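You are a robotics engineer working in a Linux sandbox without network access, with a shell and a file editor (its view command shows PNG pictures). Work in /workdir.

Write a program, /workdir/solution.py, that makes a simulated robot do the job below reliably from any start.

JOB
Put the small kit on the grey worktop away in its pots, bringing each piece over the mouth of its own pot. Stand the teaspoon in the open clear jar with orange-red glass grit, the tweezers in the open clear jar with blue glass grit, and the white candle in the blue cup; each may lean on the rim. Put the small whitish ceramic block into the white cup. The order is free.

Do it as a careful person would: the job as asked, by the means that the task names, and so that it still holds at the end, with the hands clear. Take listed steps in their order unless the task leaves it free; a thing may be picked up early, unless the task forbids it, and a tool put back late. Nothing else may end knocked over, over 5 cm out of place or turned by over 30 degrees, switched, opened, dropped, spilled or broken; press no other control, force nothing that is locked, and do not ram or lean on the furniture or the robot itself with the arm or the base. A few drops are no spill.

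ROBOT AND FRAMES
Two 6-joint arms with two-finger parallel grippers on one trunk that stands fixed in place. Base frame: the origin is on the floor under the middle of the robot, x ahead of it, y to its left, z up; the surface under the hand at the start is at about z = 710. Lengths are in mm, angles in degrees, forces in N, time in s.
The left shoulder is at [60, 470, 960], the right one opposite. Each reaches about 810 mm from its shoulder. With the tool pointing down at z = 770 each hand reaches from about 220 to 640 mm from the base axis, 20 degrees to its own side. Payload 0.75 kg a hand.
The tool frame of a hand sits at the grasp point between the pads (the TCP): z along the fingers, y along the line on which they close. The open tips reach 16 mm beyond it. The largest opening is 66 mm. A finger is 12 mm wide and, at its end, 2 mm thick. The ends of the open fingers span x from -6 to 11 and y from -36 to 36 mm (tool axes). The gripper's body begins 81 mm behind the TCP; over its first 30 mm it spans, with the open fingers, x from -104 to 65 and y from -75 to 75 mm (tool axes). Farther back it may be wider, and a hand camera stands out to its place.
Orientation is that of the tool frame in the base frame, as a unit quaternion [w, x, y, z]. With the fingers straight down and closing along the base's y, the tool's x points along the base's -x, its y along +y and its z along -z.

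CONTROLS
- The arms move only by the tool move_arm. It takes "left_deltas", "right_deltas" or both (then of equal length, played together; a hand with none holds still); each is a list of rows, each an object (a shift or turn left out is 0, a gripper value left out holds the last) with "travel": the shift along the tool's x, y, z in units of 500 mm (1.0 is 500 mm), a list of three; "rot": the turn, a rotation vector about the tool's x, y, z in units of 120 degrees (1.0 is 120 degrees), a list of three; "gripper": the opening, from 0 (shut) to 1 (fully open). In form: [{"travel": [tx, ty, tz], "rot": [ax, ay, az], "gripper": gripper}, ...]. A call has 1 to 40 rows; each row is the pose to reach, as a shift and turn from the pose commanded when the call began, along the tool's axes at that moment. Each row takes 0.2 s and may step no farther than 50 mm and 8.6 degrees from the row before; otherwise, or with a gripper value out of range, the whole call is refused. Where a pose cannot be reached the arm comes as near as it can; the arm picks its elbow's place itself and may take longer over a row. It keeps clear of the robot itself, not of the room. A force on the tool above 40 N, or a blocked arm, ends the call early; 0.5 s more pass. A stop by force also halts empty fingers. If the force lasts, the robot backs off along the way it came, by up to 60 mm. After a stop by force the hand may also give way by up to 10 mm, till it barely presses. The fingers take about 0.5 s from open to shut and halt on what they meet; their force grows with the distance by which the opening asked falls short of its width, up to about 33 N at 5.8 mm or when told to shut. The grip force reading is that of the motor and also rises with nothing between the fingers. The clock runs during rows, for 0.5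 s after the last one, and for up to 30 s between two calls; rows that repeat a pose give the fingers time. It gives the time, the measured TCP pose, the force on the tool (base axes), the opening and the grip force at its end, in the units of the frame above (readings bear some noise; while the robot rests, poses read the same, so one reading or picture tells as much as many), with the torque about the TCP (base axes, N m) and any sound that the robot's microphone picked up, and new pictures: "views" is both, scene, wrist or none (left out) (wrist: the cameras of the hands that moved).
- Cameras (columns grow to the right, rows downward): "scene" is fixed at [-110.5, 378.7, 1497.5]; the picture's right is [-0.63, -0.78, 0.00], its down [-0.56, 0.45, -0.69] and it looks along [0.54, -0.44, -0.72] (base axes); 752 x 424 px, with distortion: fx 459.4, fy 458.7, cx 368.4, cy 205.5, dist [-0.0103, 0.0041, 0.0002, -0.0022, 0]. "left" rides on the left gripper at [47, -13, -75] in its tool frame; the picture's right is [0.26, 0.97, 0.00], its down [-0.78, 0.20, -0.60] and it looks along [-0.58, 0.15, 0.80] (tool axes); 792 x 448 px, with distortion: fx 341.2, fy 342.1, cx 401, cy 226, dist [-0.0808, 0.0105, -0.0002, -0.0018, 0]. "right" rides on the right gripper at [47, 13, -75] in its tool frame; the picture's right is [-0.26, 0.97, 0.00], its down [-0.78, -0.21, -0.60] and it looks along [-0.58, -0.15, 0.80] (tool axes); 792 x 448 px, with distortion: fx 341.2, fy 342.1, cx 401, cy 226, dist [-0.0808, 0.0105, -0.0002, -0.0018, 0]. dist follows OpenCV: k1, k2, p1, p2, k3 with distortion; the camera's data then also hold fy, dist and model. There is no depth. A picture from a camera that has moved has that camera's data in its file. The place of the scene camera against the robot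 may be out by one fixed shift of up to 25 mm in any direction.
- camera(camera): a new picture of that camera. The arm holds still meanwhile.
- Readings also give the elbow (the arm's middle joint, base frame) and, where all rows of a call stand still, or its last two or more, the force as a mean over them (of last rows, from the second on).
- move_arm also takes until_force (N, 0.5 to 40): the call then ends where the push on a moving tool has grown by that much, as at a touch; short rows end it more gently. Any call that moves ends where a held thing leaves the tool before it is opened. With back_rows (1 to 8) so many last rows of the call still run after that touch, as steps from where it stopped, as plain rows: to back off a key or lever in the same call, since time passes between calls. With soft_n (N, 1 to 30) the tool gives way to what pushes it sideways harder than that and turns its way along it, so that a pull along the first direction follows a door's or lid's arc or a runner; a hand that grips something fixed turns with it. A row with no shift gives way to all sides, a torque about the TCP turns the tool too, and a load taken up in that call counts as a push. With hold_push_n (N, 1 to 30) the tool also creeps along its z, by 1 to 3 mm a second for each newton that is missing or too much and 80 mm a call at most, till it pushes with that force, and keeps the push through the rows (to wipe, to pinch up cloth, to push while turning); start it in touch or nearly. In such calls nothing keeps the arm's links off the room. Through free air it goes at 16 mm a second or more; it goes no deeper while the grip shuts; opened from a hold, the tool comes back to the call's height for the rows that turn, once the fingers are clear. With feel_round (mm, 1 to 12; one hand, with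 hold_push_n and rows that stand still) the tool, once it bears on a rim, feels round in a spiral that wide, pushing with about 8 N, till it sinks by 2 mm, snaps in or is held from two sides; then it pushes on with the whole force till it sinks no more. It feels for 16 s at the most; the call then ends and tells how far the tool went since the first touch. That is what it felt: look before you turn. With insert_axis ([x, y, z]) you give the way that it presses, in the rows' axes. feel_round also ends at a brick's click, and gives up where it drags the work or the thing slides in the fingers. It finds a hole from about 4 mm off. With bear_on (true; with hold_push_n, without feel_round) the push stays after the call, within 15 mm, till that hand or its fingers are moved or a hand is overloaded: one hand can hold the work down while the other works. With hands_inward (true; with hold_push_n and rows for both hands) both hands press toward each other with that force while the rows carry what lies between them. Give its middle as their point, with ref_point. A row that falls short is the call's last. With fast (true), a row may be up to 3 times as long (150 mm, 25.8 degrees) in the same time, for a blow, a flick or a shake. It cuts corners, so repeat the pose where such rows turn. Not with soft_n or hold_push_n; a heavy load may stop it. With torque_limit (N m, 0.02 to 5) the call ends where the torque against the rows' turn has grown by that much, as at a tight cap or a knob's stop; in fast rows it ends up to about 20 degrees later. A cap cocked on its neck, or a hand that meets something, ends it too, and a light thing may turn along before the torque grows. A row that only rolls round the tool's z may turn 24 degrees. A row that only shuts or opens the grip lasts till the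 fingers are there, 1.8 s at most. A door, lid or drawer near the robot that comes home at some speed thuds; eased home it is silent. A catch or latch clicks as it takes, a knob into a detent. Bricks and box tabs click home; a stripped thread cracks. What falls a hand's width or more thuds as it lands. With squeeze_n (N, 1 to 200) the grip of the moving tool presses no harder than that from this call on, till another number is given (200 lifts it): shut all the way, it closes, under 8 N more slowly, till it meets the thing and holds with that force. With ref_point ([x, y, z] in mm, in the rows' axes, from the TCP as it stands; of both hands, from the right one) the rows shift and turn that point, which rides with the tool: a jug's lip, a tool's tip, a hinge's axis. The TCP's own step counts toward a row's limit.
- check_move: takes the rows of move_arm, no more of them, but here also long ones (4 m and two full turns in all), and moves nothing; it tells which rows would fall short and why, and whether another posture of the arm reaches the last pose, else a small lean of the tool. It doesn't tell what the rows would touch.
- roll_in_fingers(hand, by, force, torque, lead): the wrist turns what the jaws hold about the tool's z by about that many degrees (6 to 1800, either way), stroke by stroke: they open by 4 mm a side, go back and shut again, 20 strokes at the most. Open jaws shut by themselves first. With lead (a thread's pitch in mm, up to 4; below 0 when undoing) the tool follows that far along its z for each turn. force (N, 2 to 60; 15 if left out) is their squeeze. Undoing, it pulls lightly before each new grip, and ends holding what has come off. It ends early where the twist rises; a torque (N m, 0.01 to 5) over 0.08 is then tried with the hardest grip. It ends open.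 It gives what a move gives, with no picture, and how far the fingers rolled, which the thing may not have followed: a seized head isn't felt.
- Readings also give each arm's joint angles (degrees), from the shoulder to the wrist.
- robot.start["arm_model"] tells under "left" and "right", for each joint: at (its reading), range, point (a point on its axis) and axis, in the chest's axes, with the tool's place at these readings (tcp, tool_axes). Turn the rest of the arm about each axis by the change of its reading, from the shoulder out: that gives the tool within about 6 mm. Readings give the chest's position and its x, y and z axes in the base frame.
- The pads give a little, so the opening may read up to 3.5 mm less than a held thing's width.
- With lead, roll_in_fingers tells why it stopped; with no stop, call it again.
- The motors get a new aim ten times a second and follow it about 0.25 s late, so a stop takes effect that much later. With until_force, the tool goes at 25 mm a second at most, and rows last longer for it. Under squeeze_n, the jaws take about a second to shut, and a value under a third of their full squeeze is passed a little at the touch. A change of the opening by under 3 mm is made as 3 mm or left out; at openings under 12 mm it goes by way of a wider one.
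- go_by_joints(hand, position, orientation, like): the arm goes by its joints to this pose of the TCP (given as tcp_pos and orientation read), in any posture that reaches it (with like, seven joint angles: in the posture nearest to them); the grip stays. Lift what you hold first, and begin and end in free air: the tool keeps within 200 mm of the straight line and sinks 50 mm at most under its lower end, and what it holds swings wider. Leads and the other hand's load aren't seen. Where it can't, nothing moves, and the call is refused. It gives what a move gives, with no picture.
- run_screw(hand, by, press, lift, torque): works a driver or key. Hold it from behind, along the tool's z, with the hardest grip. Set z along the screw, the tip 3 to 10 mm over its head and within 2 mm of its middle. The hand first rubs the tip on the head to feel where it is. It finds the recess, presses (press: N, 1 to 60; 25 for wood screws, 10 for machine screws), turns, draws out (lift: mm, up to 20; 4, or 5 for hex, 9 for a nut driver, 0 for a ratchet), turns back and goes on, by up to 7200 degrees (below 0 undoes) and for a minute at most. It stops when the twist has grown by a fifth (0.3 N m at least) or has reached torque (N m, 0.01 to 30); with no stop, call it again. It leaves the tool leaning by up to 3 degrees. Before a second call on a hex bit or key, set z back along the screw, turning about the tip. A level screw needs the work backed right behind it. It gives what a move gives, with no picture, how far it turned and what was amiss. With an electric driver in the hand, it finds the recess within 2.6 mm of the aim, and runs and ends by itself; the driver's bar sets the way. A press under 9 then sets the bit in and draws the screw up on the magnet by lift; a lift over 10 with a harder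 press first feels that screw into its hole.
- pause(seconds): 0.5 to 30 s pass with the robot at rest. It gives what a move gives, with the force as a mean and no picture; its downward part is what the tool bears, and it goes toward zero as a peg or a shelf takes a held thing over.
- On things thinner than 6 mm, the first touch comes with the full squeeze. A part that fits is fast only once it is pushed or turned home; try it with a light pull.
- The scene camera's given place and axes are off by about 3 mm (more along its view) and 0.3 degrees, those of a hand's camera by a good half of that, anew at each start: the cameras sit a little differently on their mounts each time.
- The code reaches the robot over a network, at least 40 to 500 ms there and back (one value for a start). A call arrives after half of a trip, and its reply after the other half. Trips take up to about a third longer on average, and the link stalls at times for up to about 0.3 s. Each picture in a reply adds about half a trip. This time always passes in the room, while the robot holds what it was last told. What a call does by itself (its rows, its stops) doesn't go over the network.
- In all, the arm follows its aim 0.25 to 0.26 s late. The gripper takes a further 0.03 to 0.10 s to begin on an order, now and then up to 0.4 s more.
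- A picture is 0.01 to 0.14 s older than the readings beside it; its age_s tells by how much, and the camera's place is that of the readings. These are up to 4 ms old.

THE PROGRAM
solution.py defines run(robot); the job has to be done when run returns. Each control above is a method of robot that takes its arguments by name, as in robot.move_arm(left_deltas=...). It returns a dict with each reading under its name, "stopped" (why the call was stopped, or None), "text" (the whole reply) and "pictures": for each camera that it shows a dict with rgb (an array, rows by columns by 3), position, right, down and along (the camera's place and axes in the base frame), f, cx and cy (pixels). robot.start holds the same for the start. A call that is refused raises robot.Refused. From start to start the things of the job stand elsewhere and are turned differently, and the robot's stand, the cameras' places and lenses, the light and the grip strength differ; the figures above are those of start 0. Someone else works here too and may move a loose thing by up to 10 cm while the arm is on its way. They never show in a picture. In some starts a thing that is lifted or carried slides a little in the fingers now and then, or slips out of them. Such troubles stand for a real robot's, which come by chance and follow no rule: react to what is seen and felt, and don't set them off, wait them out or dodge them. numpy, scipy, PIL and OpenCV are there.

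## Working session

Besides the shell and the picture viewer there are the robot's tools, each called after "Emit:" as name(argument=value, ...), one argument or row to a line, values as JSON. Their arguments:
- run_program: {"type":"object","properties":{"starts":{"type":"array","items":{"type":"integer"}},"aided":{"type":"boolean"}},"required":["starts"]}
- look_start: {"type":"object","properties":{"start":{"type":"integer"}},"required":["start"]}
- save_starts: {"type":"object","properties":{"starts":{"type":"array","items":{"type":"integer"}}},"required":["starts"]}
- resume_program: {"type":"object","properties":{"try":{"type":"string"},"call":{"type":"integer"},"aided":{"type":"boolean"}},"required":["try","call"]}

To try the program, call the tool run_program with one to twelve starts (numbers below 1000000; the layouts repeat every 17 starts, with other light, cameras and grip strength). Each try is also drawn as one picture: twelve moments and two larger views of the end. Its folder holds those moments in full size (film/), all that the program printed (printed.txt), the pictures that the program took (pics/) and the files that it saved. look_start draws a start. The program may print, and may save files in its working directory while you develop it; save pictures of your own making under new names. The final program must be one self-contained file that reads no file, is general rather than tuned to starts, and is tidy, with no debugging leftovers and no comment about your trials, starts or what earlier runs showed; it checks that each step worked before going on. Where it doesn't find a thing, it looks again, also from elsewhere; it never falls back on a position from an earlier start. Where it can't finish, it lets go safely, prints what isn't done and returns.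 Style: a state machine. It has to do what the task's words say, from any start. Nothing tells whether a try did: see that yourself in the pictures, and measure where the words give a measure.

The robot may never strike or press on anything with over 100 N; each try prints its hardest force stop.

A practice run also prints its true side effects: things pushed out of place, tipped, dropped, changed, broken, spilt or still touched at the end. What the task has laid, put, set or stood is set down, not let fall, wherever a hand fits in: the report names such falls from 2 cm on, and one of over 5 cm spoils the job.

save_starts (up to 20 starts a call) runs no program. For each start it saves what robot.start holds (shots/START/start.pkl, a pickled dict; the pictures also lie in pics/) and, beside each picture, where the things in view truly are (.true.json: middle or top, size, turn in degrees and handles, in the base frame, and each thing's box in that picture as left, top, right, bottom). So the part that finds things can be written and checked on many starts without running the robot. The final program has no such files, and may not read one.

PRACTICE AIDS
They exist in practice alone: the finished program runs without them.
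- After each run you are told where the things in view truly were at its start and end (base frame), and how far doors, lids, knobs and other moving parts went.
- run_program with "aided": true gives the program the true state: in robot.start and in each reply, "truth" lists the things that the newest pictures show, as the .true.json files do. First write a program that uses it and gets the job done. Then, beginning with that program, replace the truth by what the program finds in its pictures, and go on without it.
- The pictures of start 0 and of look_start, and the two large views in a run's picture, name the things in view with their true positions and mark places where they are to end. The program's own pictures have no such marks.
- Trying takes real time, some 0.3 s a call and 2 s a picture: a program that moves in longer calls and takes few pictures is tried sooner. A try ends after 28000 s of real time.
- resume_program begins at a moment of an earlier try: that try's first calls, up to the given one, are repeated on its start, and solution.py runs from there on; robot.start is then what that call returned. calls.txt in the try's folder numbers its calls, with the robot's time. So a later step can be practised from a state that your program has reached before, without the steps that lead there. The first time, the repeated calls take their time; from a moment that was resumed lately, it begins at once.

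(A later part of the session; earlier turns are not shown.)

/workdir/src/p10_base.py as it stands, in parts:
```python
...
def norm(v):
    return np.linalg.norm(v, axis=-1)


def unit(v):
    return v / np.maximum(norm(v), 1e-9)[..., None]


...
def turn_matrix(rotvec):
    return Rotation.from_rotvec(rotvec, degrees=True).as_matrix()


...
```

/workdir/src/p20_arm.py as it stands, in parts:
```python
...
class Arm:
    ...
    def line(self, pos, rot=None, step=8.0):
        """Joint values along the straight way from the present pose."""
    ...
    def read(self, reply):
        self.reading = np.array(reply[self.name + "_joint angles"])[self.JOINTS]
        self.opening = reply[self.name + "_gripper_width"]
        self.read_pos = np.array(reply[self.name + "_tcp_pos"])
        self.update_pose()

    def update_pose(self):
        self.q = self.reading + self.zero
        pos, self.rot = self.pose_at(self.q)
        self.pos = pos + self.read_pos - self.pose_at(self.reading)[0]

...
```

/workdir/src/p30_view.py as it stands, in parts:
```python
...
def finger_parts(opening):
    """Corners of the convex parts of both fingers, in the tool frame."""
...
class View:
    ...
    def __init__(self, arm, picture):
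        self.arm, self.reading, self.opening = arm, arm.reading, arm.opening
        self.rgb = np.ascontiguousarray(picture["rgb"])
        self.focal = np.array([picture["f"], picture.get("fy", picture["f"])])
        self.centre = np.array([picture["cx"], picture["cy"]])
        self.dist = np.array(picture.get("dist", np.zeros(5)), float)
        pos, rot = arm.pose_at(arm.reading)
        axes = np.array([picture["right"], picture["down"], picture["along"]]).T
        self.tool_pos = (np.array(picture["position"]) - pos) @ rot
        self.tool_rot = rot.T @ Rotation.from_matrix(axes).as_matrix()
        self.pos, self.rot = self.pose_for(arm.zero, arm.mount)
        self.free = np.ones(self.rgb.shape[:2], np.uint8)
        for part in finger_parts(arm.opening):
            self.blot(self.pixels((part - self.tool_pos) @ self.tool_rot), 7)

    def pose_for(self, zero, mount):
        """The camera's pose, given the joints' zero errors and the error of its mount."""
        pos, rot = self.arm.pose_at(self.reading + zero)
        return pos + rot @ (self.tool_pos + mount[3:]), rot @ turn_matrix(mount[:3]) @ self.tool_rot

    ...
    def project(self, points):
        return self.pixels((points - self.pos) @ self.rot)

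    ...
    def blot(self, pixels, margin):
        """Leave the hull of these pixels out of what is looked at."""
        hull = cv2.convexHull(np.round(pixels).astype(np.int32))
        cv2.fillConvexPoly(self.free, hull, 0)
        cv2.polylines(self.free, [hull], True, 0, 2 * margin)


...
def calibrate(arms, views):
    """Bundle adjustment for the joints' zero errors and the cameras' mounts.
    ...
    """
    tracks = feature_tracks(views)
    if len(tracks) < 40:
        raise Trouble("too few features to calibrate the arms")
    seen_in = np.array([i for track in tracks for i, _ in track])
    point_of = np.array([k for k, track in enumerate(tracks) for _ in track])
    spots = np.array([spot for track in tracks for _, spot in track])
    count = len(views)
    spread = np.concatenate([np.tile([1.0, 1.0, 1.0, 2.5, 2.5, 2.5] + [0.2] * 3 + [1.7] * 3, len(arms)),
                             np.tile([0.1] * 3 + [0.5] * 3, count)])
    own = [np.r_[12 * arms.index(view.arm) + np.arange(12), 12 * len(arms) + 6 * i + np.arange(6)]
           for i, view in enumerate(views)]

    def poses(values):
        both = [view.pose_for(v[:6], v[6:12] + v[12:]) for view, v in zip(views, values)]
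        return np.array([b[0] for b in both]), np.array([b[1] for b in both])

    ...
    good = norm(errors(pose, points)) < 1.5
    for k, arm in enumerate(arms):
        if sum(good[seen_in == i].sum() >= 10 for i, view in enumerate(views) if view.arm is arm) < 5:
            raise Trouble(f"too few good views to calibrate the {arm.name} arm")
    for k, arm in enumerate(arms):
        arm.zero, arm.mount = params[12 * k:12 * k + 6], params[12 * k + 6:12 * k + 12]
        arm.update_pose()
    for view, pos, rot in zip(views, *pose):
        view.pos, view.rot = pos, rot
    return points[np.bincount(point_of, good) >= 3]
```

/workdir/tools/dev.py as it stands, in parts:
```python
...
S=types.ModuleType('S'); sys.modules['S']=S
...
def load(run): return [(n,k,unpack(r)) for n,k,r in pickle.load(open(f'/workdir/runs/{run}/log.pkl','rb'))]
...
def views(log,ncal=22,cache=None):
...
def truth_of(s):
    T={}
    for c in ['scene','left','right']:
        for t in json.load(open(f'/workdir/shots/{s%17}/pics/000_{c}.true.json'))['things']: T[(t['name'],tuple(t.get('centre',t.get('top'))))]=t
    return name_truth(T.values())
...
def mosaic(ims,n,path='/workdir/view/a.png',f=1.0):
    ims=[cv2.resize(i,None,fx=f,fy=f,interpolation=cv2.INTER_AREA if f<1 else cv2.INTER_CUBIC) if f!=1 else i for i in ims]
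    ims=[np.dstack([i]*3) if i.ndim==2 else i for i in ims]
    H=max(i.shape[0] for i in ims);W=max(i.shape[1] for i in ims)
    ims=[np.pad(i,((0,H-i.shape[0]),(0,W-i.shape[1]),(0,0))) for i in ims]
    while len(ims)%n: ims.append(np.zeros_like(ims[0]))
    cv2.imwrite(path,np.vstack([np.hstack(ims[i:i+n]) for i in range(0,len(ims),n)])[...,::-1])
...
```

```bash
cd /workdir && cat > src/p45_sight.py <<'E'
# ------------------------------------------------------------------ finding things

class Sheet:
    """A view redrawn on a plane, in log colours. The plane's normal is the third axis."""

    STEP = 1.5

    def __init__(self, view, origin, axes, size):
        self.origin, self.axes = origin, axes
        self.eye = (view.pos - origin) @ axes
        rows, columns = np.indices([int(side / self.STEP) for side in size]) * self.STEP
        self.points = origin + rows[..., None] * axes[:, 0] + columns[..., None] * axes[:, 1]
        local = (self.points - view.pos) @ view.rot
        pixels = view.pixels(local).astype(np.float32)
        blur = np.clip(0.3 * self.STEP * view.focal[0] / abs(self.eye[2]), 0.5, 2.0)
        rgb = cv2.GaussianBlur(view.rgb.astype(np.float32), None, blur)
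        self.colour = np.log(cv2.remap(rgb, pixels, None, cv2.INTER_LINEAR) + 8)
        self.valid = cv2.remap(view.free, pixels, None, cv2.INTER_NEAREST) > 0
        self.valid &= (local[..., 2] > 20) & (norm(local) < 3 * abs(self.eye[2]))

    def cells(self, points):
        """Where the camera sees points against the plane, as row and column."""
        offset = (points - self.origin) @ self.axes - self.eye
        depth = np.maximum(-offset[..., 2:] / self.eye[2], 0.05)
        return (self.eye[:2] + offset[..., :2] / depth) / self.STEP

    def silhouette(self, parts, margin=0.0):
        mask = np.zeros(self.valid.shape, np.uint8)
        for part in parts:
            hull = cv2.convexHull(np.round(16 * self.cells(part)[:, ::-1]).astype(np.int32))
            cv2.fillConvexPoly(mask, hull, 1, shift=4)
            if margin:
                cv2.polylines(mask, [hull], True, 1, int(2 * margin / self.STEP), shift=4)
        return mask > 0

    def background(self, values, reach):
        """The median of the valid cells within reach; a chequer cancels the others out."""
        chequer = 255 * (np.indices(self.valid.shape).sum(0) % 2)[..., None]
        levels = np.clip((values - values[self.valid].min(initial=9)) * 60, 1, 254).round()
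        levels = np.where(self.valid[..., None], levels, chequer).astype(np.uint8)
        median = cv2.medianBlur(levels, 2 * int(reach / self.STEP) + 1).astype(np.float32)
        return cv2.blur(median, (6, 6)) / 60 + values[self.valid].min(initial=9)


E
cat >> tools/dev.py <<'E'
import os
def cal(run,n=34):
    """log, arms, survey views, rest generator, with cached calibration"""
    log=load(run); arms,g=views(log); V=[v for _,v in zip(range(n),g)]
    f=f'/workdir/runs/{run}/cal.pkl'
    if os.path.exists(f):
        z,P,pts=pickle.load(open(f,'rb'))
        for a,(zz,m) in zip(arms,z): a.zero,a.mount=zz,m; a.update_pose()
        for v,(p,r) in zip(V,P): v.pos,v.rot=p,r
    else:
        pts=S.calibrate(arms,V); pickle.dump(([(a.zero,a.mount) for a in arms],[(v.pos,v.rot) for v in V],pts),open(f,'wb'))
    return log,arms,V,pts,g
def start_of(run): return int(run.split('start')[1])
R8=['008_start%d'%s for s in (2,9,11,14,15,16,24)]
E
cat > /tmp/a.py <<'E'
import sys,time; sys.path.insert(0,'/workdir/tools')
from dev import *
ims=[]
for run in R8:
    t=time.time(); log,arms,V,pts,g=cal(run); T=truth_of(start_of(run))
    hi=pts[pts[:,2]>850]
    print(run,len(pts),round(time.time()-t,1),'shelf',np.percentile(hi[:,0],[1,3,5]),T['candle']['c'][0]+297,[a.zero for a in arms])
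    sh=[S.Sheet(v,np.array([150,-600,710.]),np.eye(3),(520,1200)) for v in V[22:]]
    st=np.array([np.where(s.valid[...,None],s.colour,np.nan) for s in sh])
    ims.append(np.nan_to_num(np.exp(np.nanmedian(st,0))-8).clip(0,255).astype(np.uint8)[::-1,::-1])
mosaic(ims,2)
E
python3 /tmp/a.py 2>&1 | grep -v Warn
```

```text
  ims.append(np.nan_to_num(np.exp(np.nanmedian(st,0))-8).clip(0,255).astype(np.uint8)[::-1,::-1])
008_start2 347 7.2 shelf [642.2 644.9 645.7] 650.0 [array([-0.5, -0.1,  0.2,  2. ,  0.7, -3.7]), array([-0.6, -0. ,  0. ,  1. ,  1.6,  0.5])]
008_start9 409 9.7 shelf [609.5 615.2 620.3] 600.0 [array([ 0.3,  0.3, -0.1, -0.6, -3.6, -1.6]), array([-0.3, -0. ,  0.1,  0.9, -3.4, -0.8])]
008_start11 387 8.4 shelf [635.  649.7 653.3] 650.0 [array([ 1.3,  0.4, -0.4, -1.4, -2.4,  0.9]), array([-0.3, -0.2,  0.4, -1.3,  0.3,  1.1])]
008_start14 369 9.3 shelf [603.6 605.4 610. ] 600.0 [array([ 0.3,  0.4, -0.4, -2.4, -0.6,  0.6]), array([-0.1,  0.1, -0.6,  1.1, -1.1,  1.3])]
008_start15 354 7.2 shelf [593.2 597.9 600.4] 600.0 [array([-0.1,  0. ,  0.1, -2.4,  2. , -0.3]), array([ 1.2,  0.1, -0.2, -1.2, -1.1, -0.2])]
008_start16 361 7.5 shelf [594.5 601.6 602.4] 600.0 [array([-0.4, -0.4,  0.4,  2.8, -0.4, -2.4]), array([-1.3, -0.4,  0.6,  2.9,  1.6,  2.3])]
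008_start24 281 7.3 shelf [545.5 549.  551.6] 550.0 [array([ 1.1, -0. , -0.2, -3. ,  0.6,  3.4]), array([-0.6, -0.2, -0.5,  1.4,  2.4, -1.2])]
```

View /workdir/view/a.png

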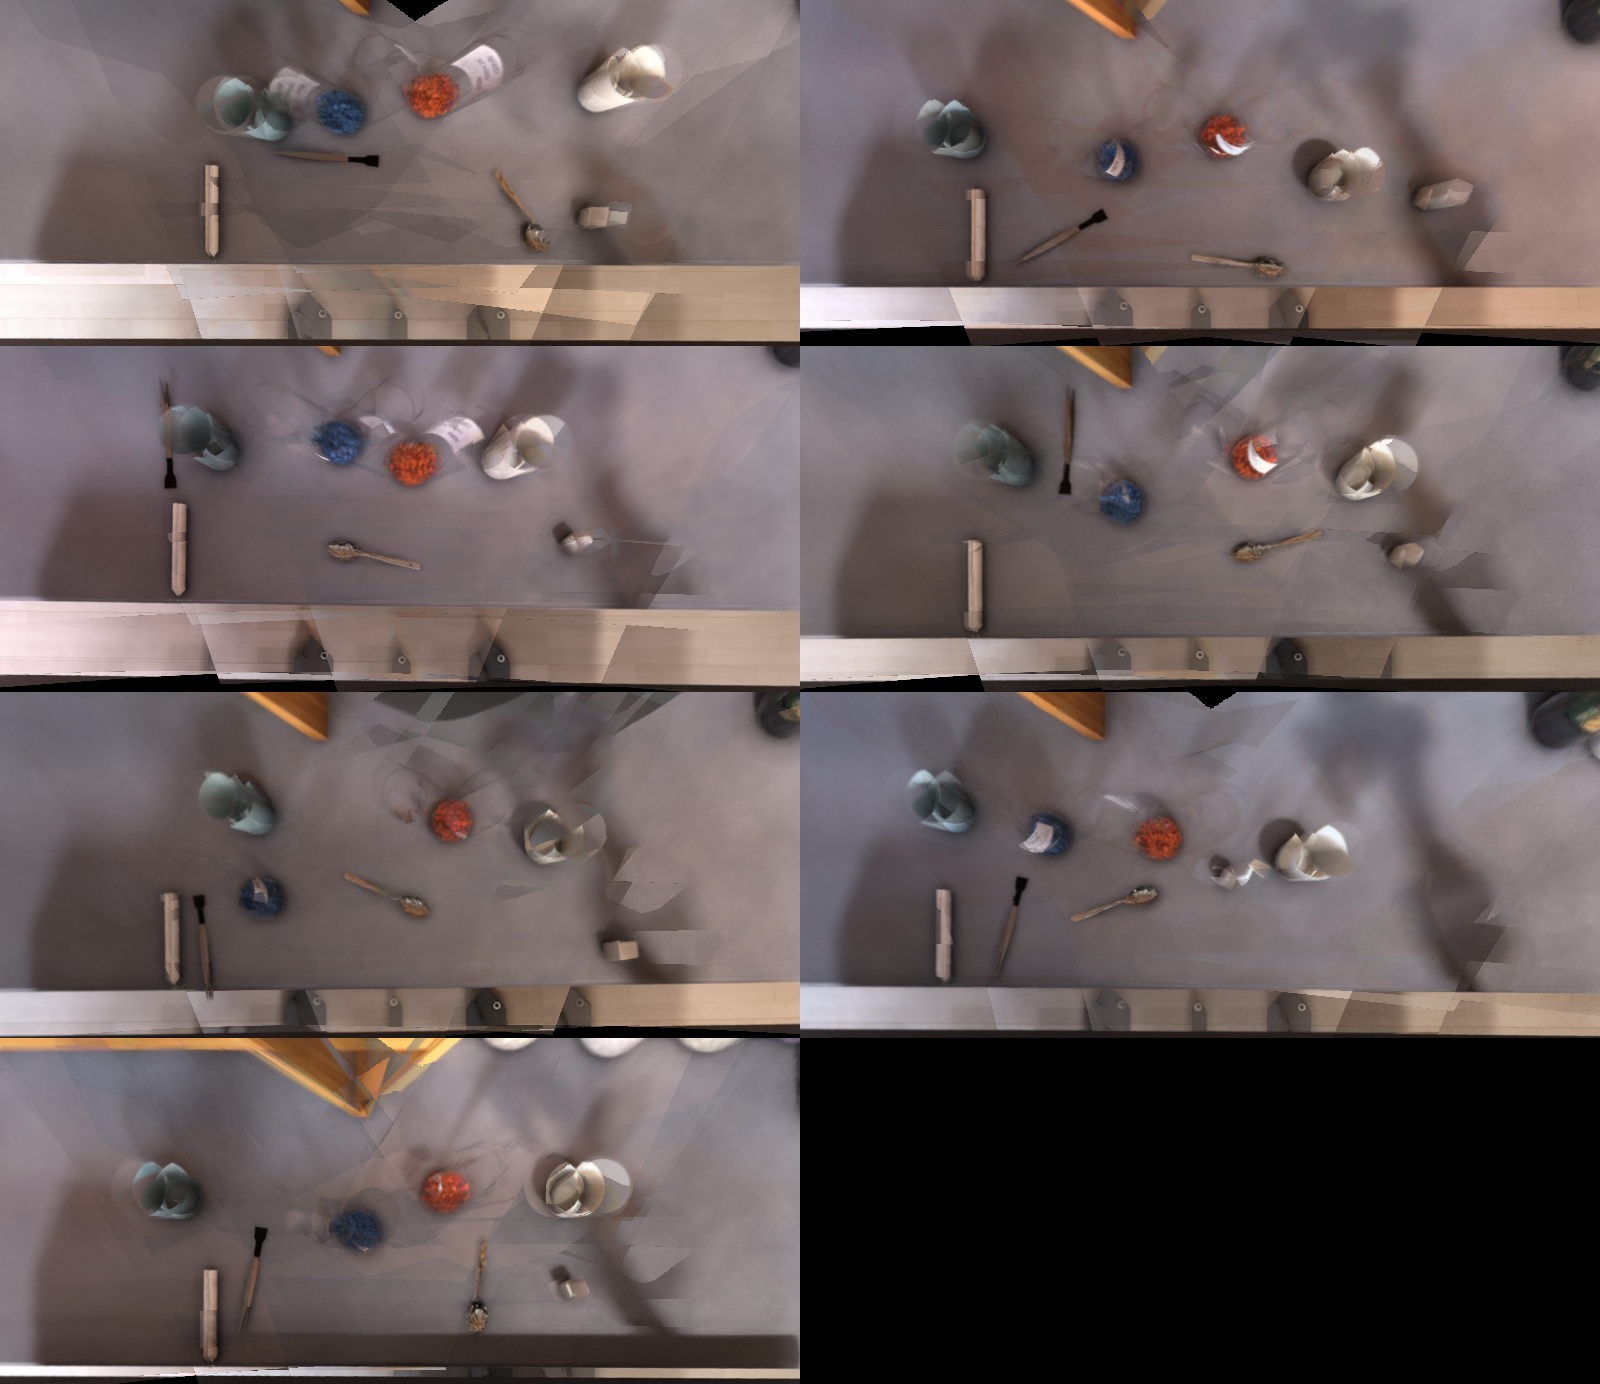

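```bash
cd /workdir && cat > /tmp/a.py <<'E'
import sys,time; sys.path.insert(0,'/workdir/tools')
from dev import *
ims=[]
for run,k in (('008_start9',4),('008_start15',4),('008_start16',9),('008_start24',9),('008_start14',10)):
    log,arms,V,pts,g=cal(run); T=truth_of(start_of(run)); sx=T['candle']['c'][0]+297
    t=time.time()
    s=S.Sheet(V[22+k],np.array([sx-372,-450,710.]),np.eye(3),(365,900))
    L=s.colour-s.background(s.colour,70); print(time.time()-t)
    def show(x,g): return (np.clip(128+x*g,0,255)*s.valid).astype(np.uint8)[::-1,::-1]
    ims+=[((np.exp(s.colour)-8).clip(0,255)*s.valid[...,None]).astype(np.uint8)[::-1,::-1],show(L.mean(2),170),np.dstack([show(L[...,c]-L.mean(2),900) for c in range(3)])]
mosaic(ims,3,f=0.9)
E
python3 /tmp/a.py 2>&1 | grep -v Warn
```

```text
0.04463672637939453
0.029507160186767578
0.02993917465209961
0.029297351837158203
0.02896714210510254
```

View /workdir/view/a.png

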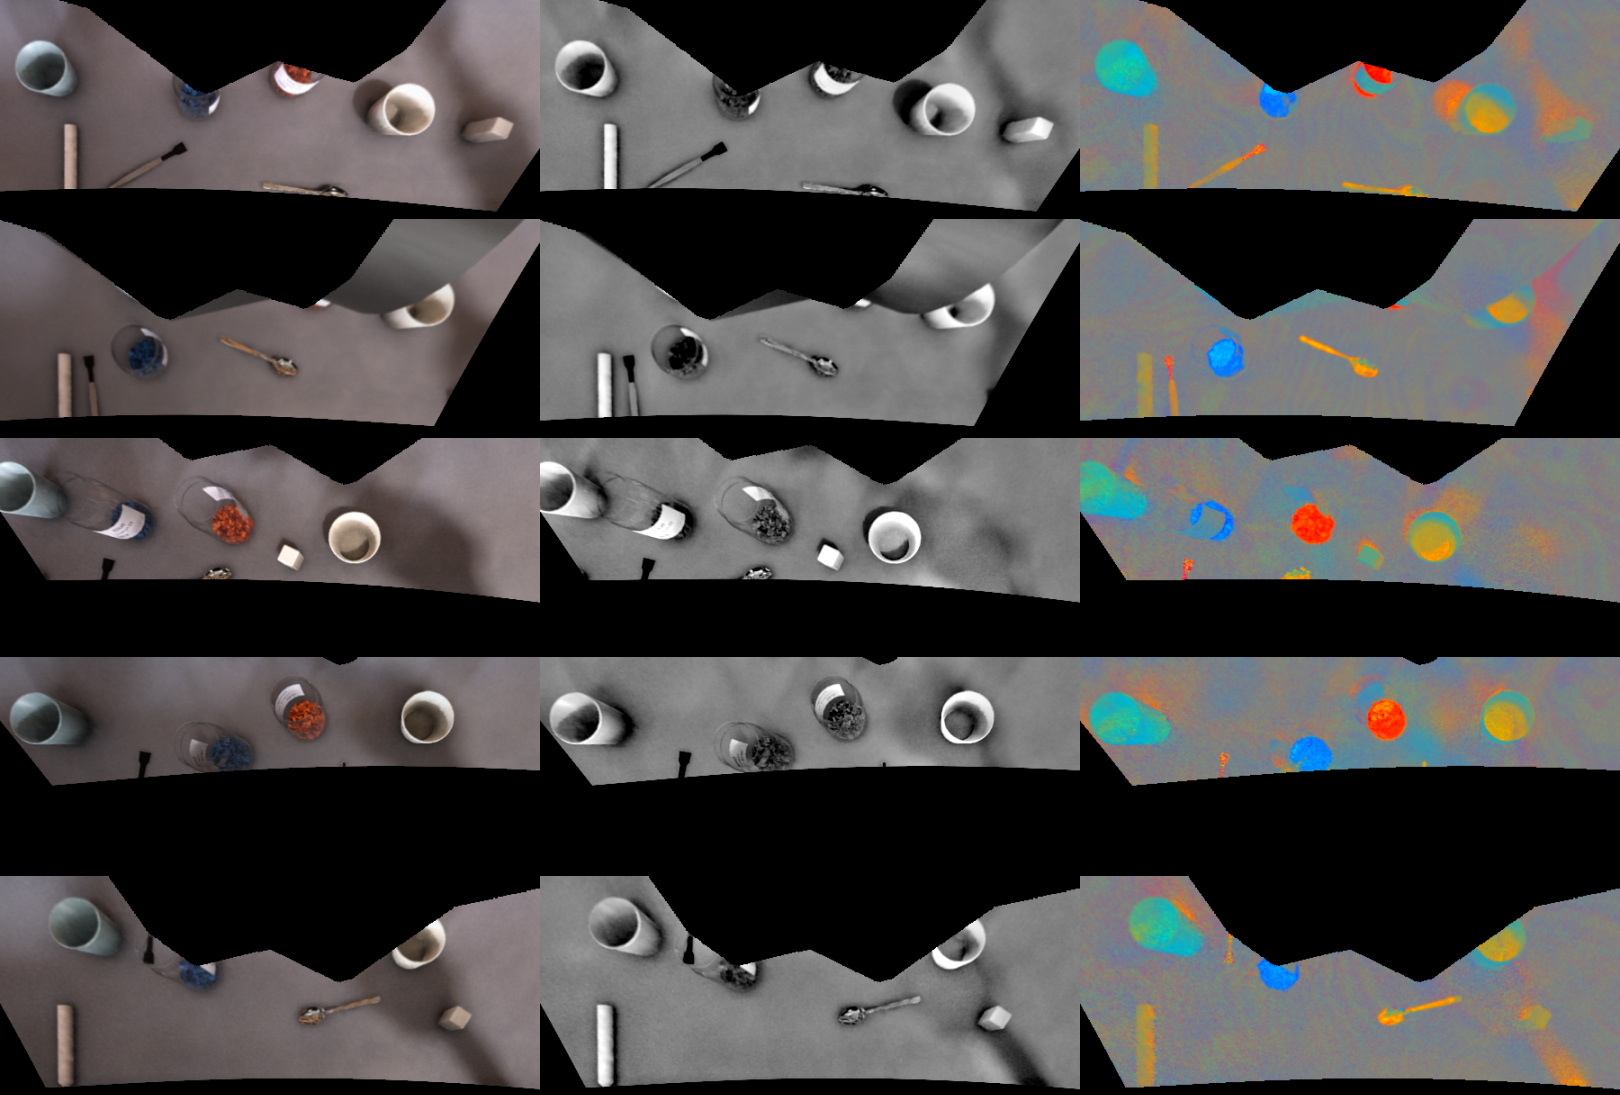

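```bash
cd /workdir && cat > /tmp/a.py <<'E'
import sys,time; sys.path.insert(0,'/workdir/tools')
from dev import *
ims=[]
for run in R8:
    log,arms,V,pts,g=cal(run)
    for k in (26,32):
        v=V[k]; im=(255*(v.rgb/255.)**0.6).astype(np.uint8); c,_=cv2.findContours(v.free,cv2.RETR_LIST,cv2.CHAIN_APPROX_NONE); cv2.drawContours(im,c,-1,(0,255,0),2); ims.append(im)
        print(run,v.arm.name,v.opening,v.tool_pos,v.arm.mount,v.focal,v.rgb.shape,v.dist[:2]*100,(v.tool_rot[:,2]*100).round())
mosaic(ims,4,f=0.5)
E
python3 /tmp/a.py 2>&1 | grep -v Warn
```

```text
008_start2 left 0.0 [ 47.  -12.3 -74. ] [-0.  -0.   0.   2.6  0.4 -4. ] [341.2 342.1] (448, 792, 3) [-8.1  1.1] [-58.  15.  80.]
008_start2 right 0.0 [ 47.6  12.2 -75.1] [-0.2  0.1 -0.   1.3  1.2 -2.1] [341.2 342.1] (448, 792, 3) [-8.1  1.1] [-58. -15.  80.]
008_start9 left 0.0 [ 47.  -12.3 -74.5] [-0.1  0.   0.   1.8  0.1 -3.4] [341.2 342.1] (448, 792, 3) [-8.1  1.1] [-58.  15.  80.]
008_start9 right 0.0 [ 47.7  12.1 -75.6] [-0.   0.   0.   1.3 -2.7 -1.8] [341.2 342.1] (448, 792, 3) [-8.1  1.1] [-58. -15.  80.]
008_start11 left 0.0 [ 46.7 -12.1 -74.5] [-0.1 -0.1 -0.   1.   1.3  0.8] [341.2 342.1] (448, 792, 3) [-8.1  1.1] [-58.  15.  80.]
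008_start11 right 0.0 [ 47.5  12.2 -75.1] [-0.1 -0.2  0.   0.3  0.6 -1.4] [341.2 342.1] (448, 792, 3) [-8.1  1.1] [-58. -16.  80.]
008_start14 left 0.0 [ 46.8 -12.  -74.7] [-0.1 -0.1  0.  -3.9  0.2  2.2] [341.2 342.1] (448, 792, 3) [-8.1  1.1] [-58.  15.  80.]
008_start14 right 0.0 [ 47.6  11.9 -75.8] [-0.   0.   0.  -0.2  0.3 -1.8] [341.2 342.1] (448, 792, 3) [-8.1  1.1] [-58. -15.  80.]
008_start15 left 0.0 [ 47.3 -12.3 -74.9] [-0.3 -0.1 -0.  -5.   2.8  5.8] [341.2 342.1] (448, 792, 3) [-8.1  1.1] [-58.  15.  80.]
008_start15 right 0.0 [ 47.7  12.  -75.6] [ 0.  -0.1 -0.  -0.1  1.3  1. ] [341.2 342.1] (448, 792, 3) [-8.1  1.1] [-58. -15.  80.]
008_start16 left 0.0 [ 46.9 -12.5 -74.4] [-0.1 -0.  -0.   0.5  1.5 -2. ] [341.2 342.1] (448, 792, 3) [-8.1  1.1] [-58.  15.  80.]
008_start16 right 0.0 [ 47.6  12.1 -75.6] [ 0.   0.   0.  -0.2 -0.7 -2. ] [341.2 342.1] (448, 792, 3) [-8.1  1.1] [-58. -15.  80.]
008_start24 left 0.0 [ 47.  -11.9 -74.2] [ 0.1 -0.1 -0.  -0.8 -0.   2.2] [341.2 342.1] (448, 792, 3) [-8.1  1.1] [-58.  15.  80.]
008_start24 right 0.0 [ 47.5  12.1 -75.4] [-0.1  0.1 -0.  -1.7 -0.2  0.1] [341.2 342.1] (448, 792, 3) [-8.1  1.1] [-58. -15.  80.]
```

View /workdir/view/a.png

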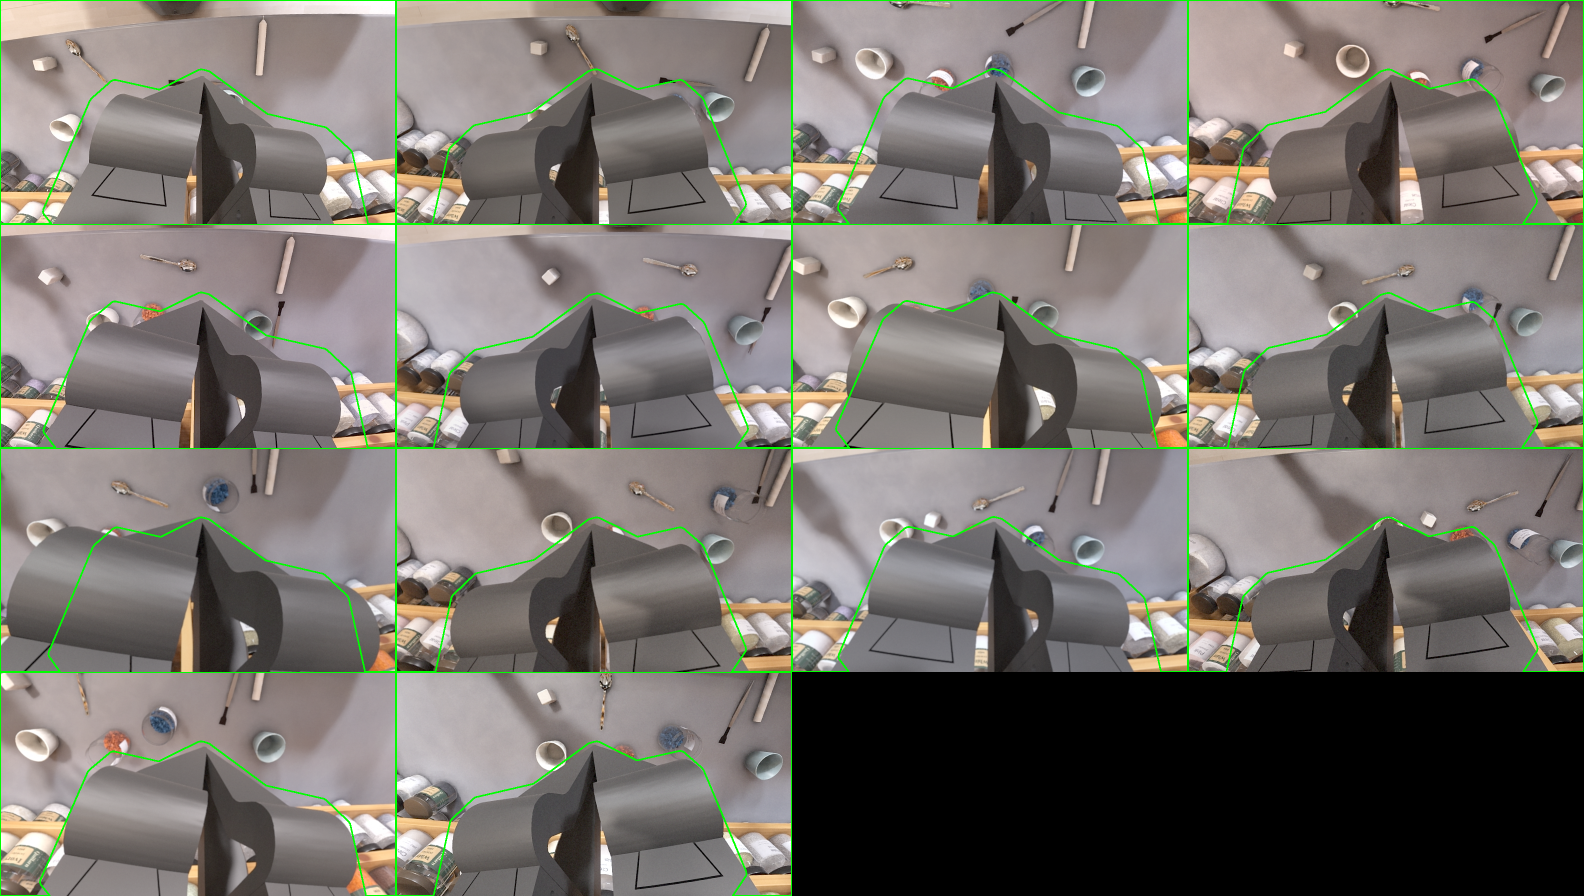

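```bash
cd /workdir && python3 - <<'E'
s=open('src/p30_view.py').read()
s=s.replace('''        self.pos, self.rot = self.pose_for(arm.zero, arm.mount)
        self.free = np.ones(self.rgb.shape[:2], np.uint8)
        for part in finger_parts(arm.opening):
            self.blot(self.pixels((part - self.tool_pos) @ self.tool_rot), 7)
''','''        self.pos, self.rot = self.pose_for(arm.zero, arm.mount)
        self.mask_fingers()

    def mask_fingers(self):
        self.free = np.ones(self.rgb.shape[:2], np.uint8)
        for part in finger_parts(self.opening):
            self.blot(self.pixels((part - self.tool_pos) @ self.tool_rot - self.arm.mount[3:]), 7)
''')
s=s.replace("return pos + rot @ (self.tool_pos + mount[3:]), rot @ turn_matrix(mount[:3]) @ self.tool_rot","return pos + rot @ (self.tool_pos + self.tool_rot @ mount[3:]), rot @ self.tool_rot @ turn_matrix(mount[:3])")
s=s.replace("[0.2] * 3 + [1.7] * 3, len(arms))","[0.2] * 3 + [1.5, 1.5, 3.5], len(arms))")
s=s.replace('''        view.pos, view.rot = pos, rot
    return points''','''        view.pos, view.rot = pos, rot
        view.mask_fingers()
    return points''')
open('src/p30_view.py','w').write(s)
s=open('tools/dev.py').read()
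s=s.replace("v.pos,v.rot=p,r\n","v.pos,v.rot=p,r; v.mask_fingers()\n")
open('tools/dev.py','w').write(s)
E
rm runs/*/cal.pkl; python3 /tmp/a.py | cut -c1-90
```

```text
008_start2 left 0.0 [ 47.  -12.3 -74. ] [-0.   0.   0.   1.1  0.5 -5. ] [341.2 342.1] (448
008_start2 right 0.0 [ 47.6  12.2 -75.1] [ 0.1  0.1  0.1  0.8  0.1 -2.9] [341.2 342.1] (44
008_start9 left 0.0 [ 47.  -12.3 -74.5] [ 0.   0.1  0.1  0.5  0.7 -4.1] [341.2 342.1] (448
008_start9 right 0.0 [ 47.7  12.1 -75.6] [ 0.  -0.   0.  -2.9  0.6 -2. ] [341.2 342.1] (44
008_start11 left 0.0 [ 46.7 -12.1 -74.5] [-0.1  0.  -0.   1.5 -1.   0.3] [341.2 342.1] (44
008_start11 right 0.0 [ 47.5  12.2 -75.1] [-0.2  0.1  0.1  0.5  0.5 -1.6] [341.2 342.1] (4
008_start14 left 0.0 [ 46.8 -12.  -74.7] [-0.1  0.   0.  -0.9  1.6  4.4] [341.2 342.1] (44
008_start14 right 0.0 [ 47.6  11.9 -75.8] [ 0.1  0.   0.   0.4  1.2 -1.5] [341.2 342.1] (4
008_start15 left 0.0 [ 47.3 -12.3 -74.9] [-0.2  0.2  0.1  1.4  0.9  8.7] [341.2 342.1] (44
008_start15 right 0.0 [ 47.7  12.  -75.6] [-0.1  0.  -0.   1.3 -0.8  0.8] [341.2 342.1] (4
008_start16 left 0.0 [ 46.9 -12.5 -74.4] [-0.   0.1  0.   1.5  1.1 -1.8] [341.2 342.1] (44
008_start16 right 0.0 [ 47.6  12.1 -75.6] [ 0.  -0.1 -0.  -0.6  1.4 -1.5] [341.2 342.1] (4
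008_start24 left 0.0 [ 47.  -11.9 -74.2] [-0.1 -0.1 -0.1 -0.3 -0.8  2.4] [341.2 342.1] (44
008_start24 right 0.0 [ 47.5  12.1 -75.4] [0.1 0.  0.  0.3 1.3 1.2] [341.2 342.1] (448, 79
```

View /workdir/view/a.png

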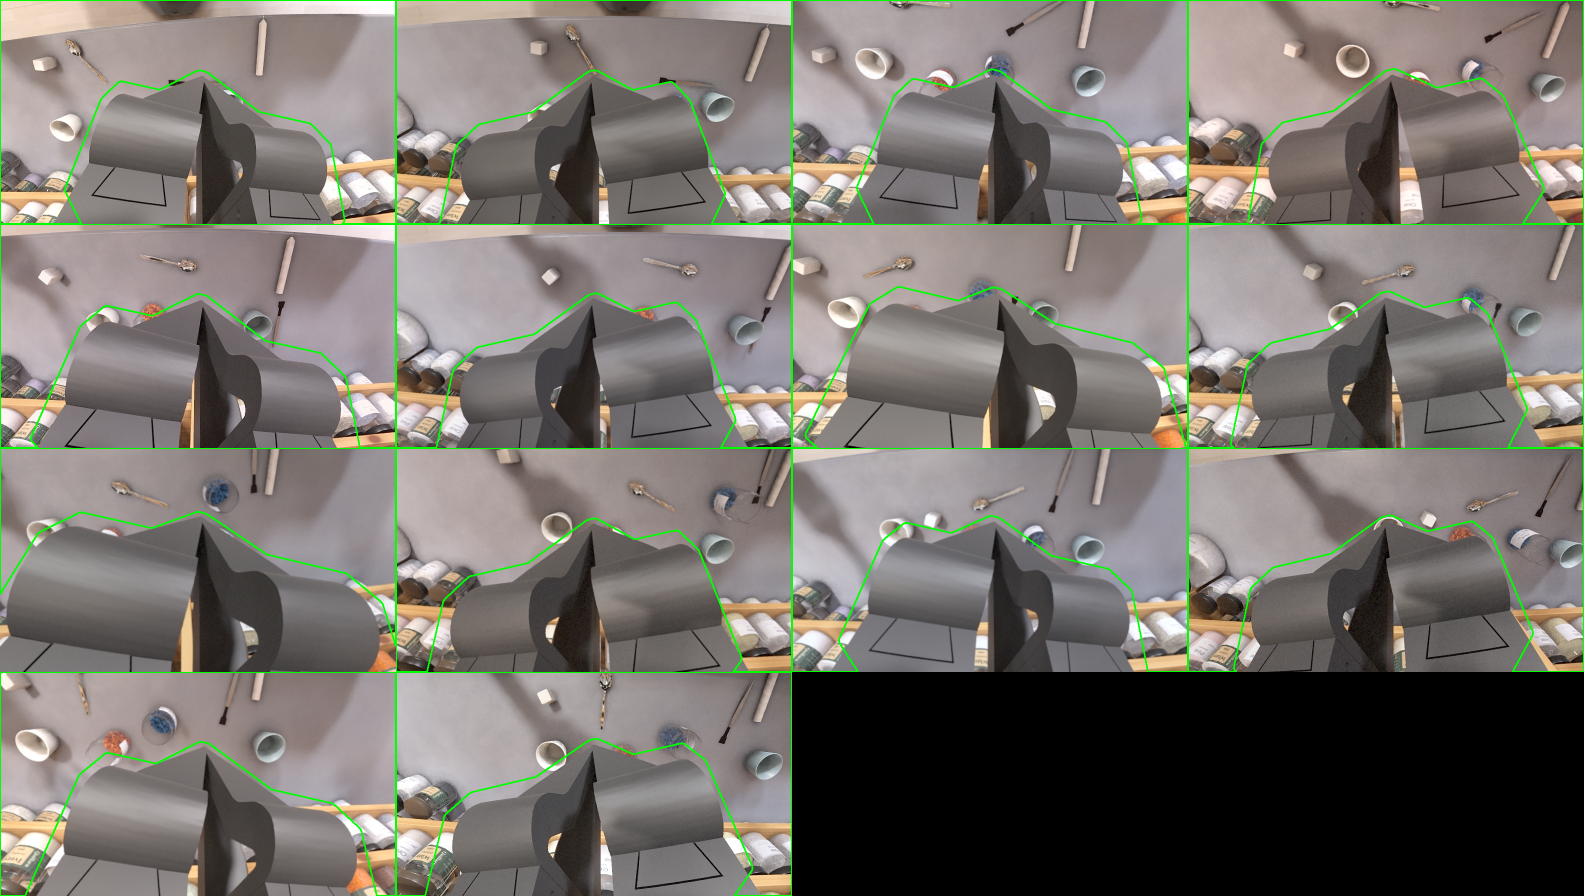

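```bash
cd /workdir && cat > /tmp/a.py <<'E'
import sys,time; sys.path.insert(0,'/workdir/tools')
from dev import *
exec(open('/workdir/src/x_common.py').read(),S.__dict__)
def vs(run):
    log=load(run); arms,g=views(log)
    for a,(z,m) in zip(arms,S.CAL0): a.zero=np.array(z); a.mount=np.zeros(6)
    return {(v.i,v.arm.name):v for v in g}
V6=vs('006_start0'); V7=vs('007_start0'); print(list(V6))
def rect(v,o,ax,ay,W,H,sc=4):
    x,y=np.meshgrid(np.arange(-W*sc,W*sc)/sc,np.arange(-H*sc,H*sc)/sc)
    P=np.array(o,float)+x[...,None]*ax-y[...,None]*ay
    im=cv2.remap(v.rgb,v.project(P).astype(np.float32),None,cv2.INTER_CUBIC); im=(255*(im/255.)**0.7).astype(np.uint8)
    for k in range(-W//10*10,W,10):
        cv2.line(im,((k+W)*sc,0),((k+W)*sc,8 if k%50 else 20),(0,255,0)); 
        for j in range(-H//10*10,H,10): cv2.circle(im,((k+W)*sc,(j+H)*sc),1,(0,255,0) if j and k else (255,0,0),-1)
    return im
h=S.heading; ims=[]
for v in (V6[31,'left'] if (31,'left') in V6 else list(V6.values())[5],list(V6.values())[6]): ims.append(rect(v,[394,130,712],h(-108.),h(-18.),95,25))
for v in list(V6.values())[8:10]: ims.append(rect(v,[320,-46,717],h(-102.),h(-12.),95,25))
ims.append(rect(V7[98,'left'],[353,330,719],h(0.),h(90.),95,25))
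v=V7[120,'right']; d=S.unit((np.array([518,288,0])-v.pos)*[1,1,0]); ims.append(rect(v,[518,288,781],S.UP,np.cross(S.UP,d),95,45))
v=V7[52,'right']; d=S.unit((np.array([483,-28,0])-v.pos)*[1,1,0]); ims.append(rect(v,[483,-28,919],-S.UP,np.cross(S.UP,d),95,25))
v=V7[38,'left']; ims.append(rect(v,[486,-21,720],h(0.),h(90.),95,45))
mosaic(ims,2)
E
python3 /tmp/a.py
```

```text
[(0, 'left'), (0, 'right'), (7, 'left'), (9, 'left'), (11, 'left'), (31, 'left'), (35, 'left'), (39, 'left'), (44, 'right'), (48, 'right'), (52, 'right')]
```

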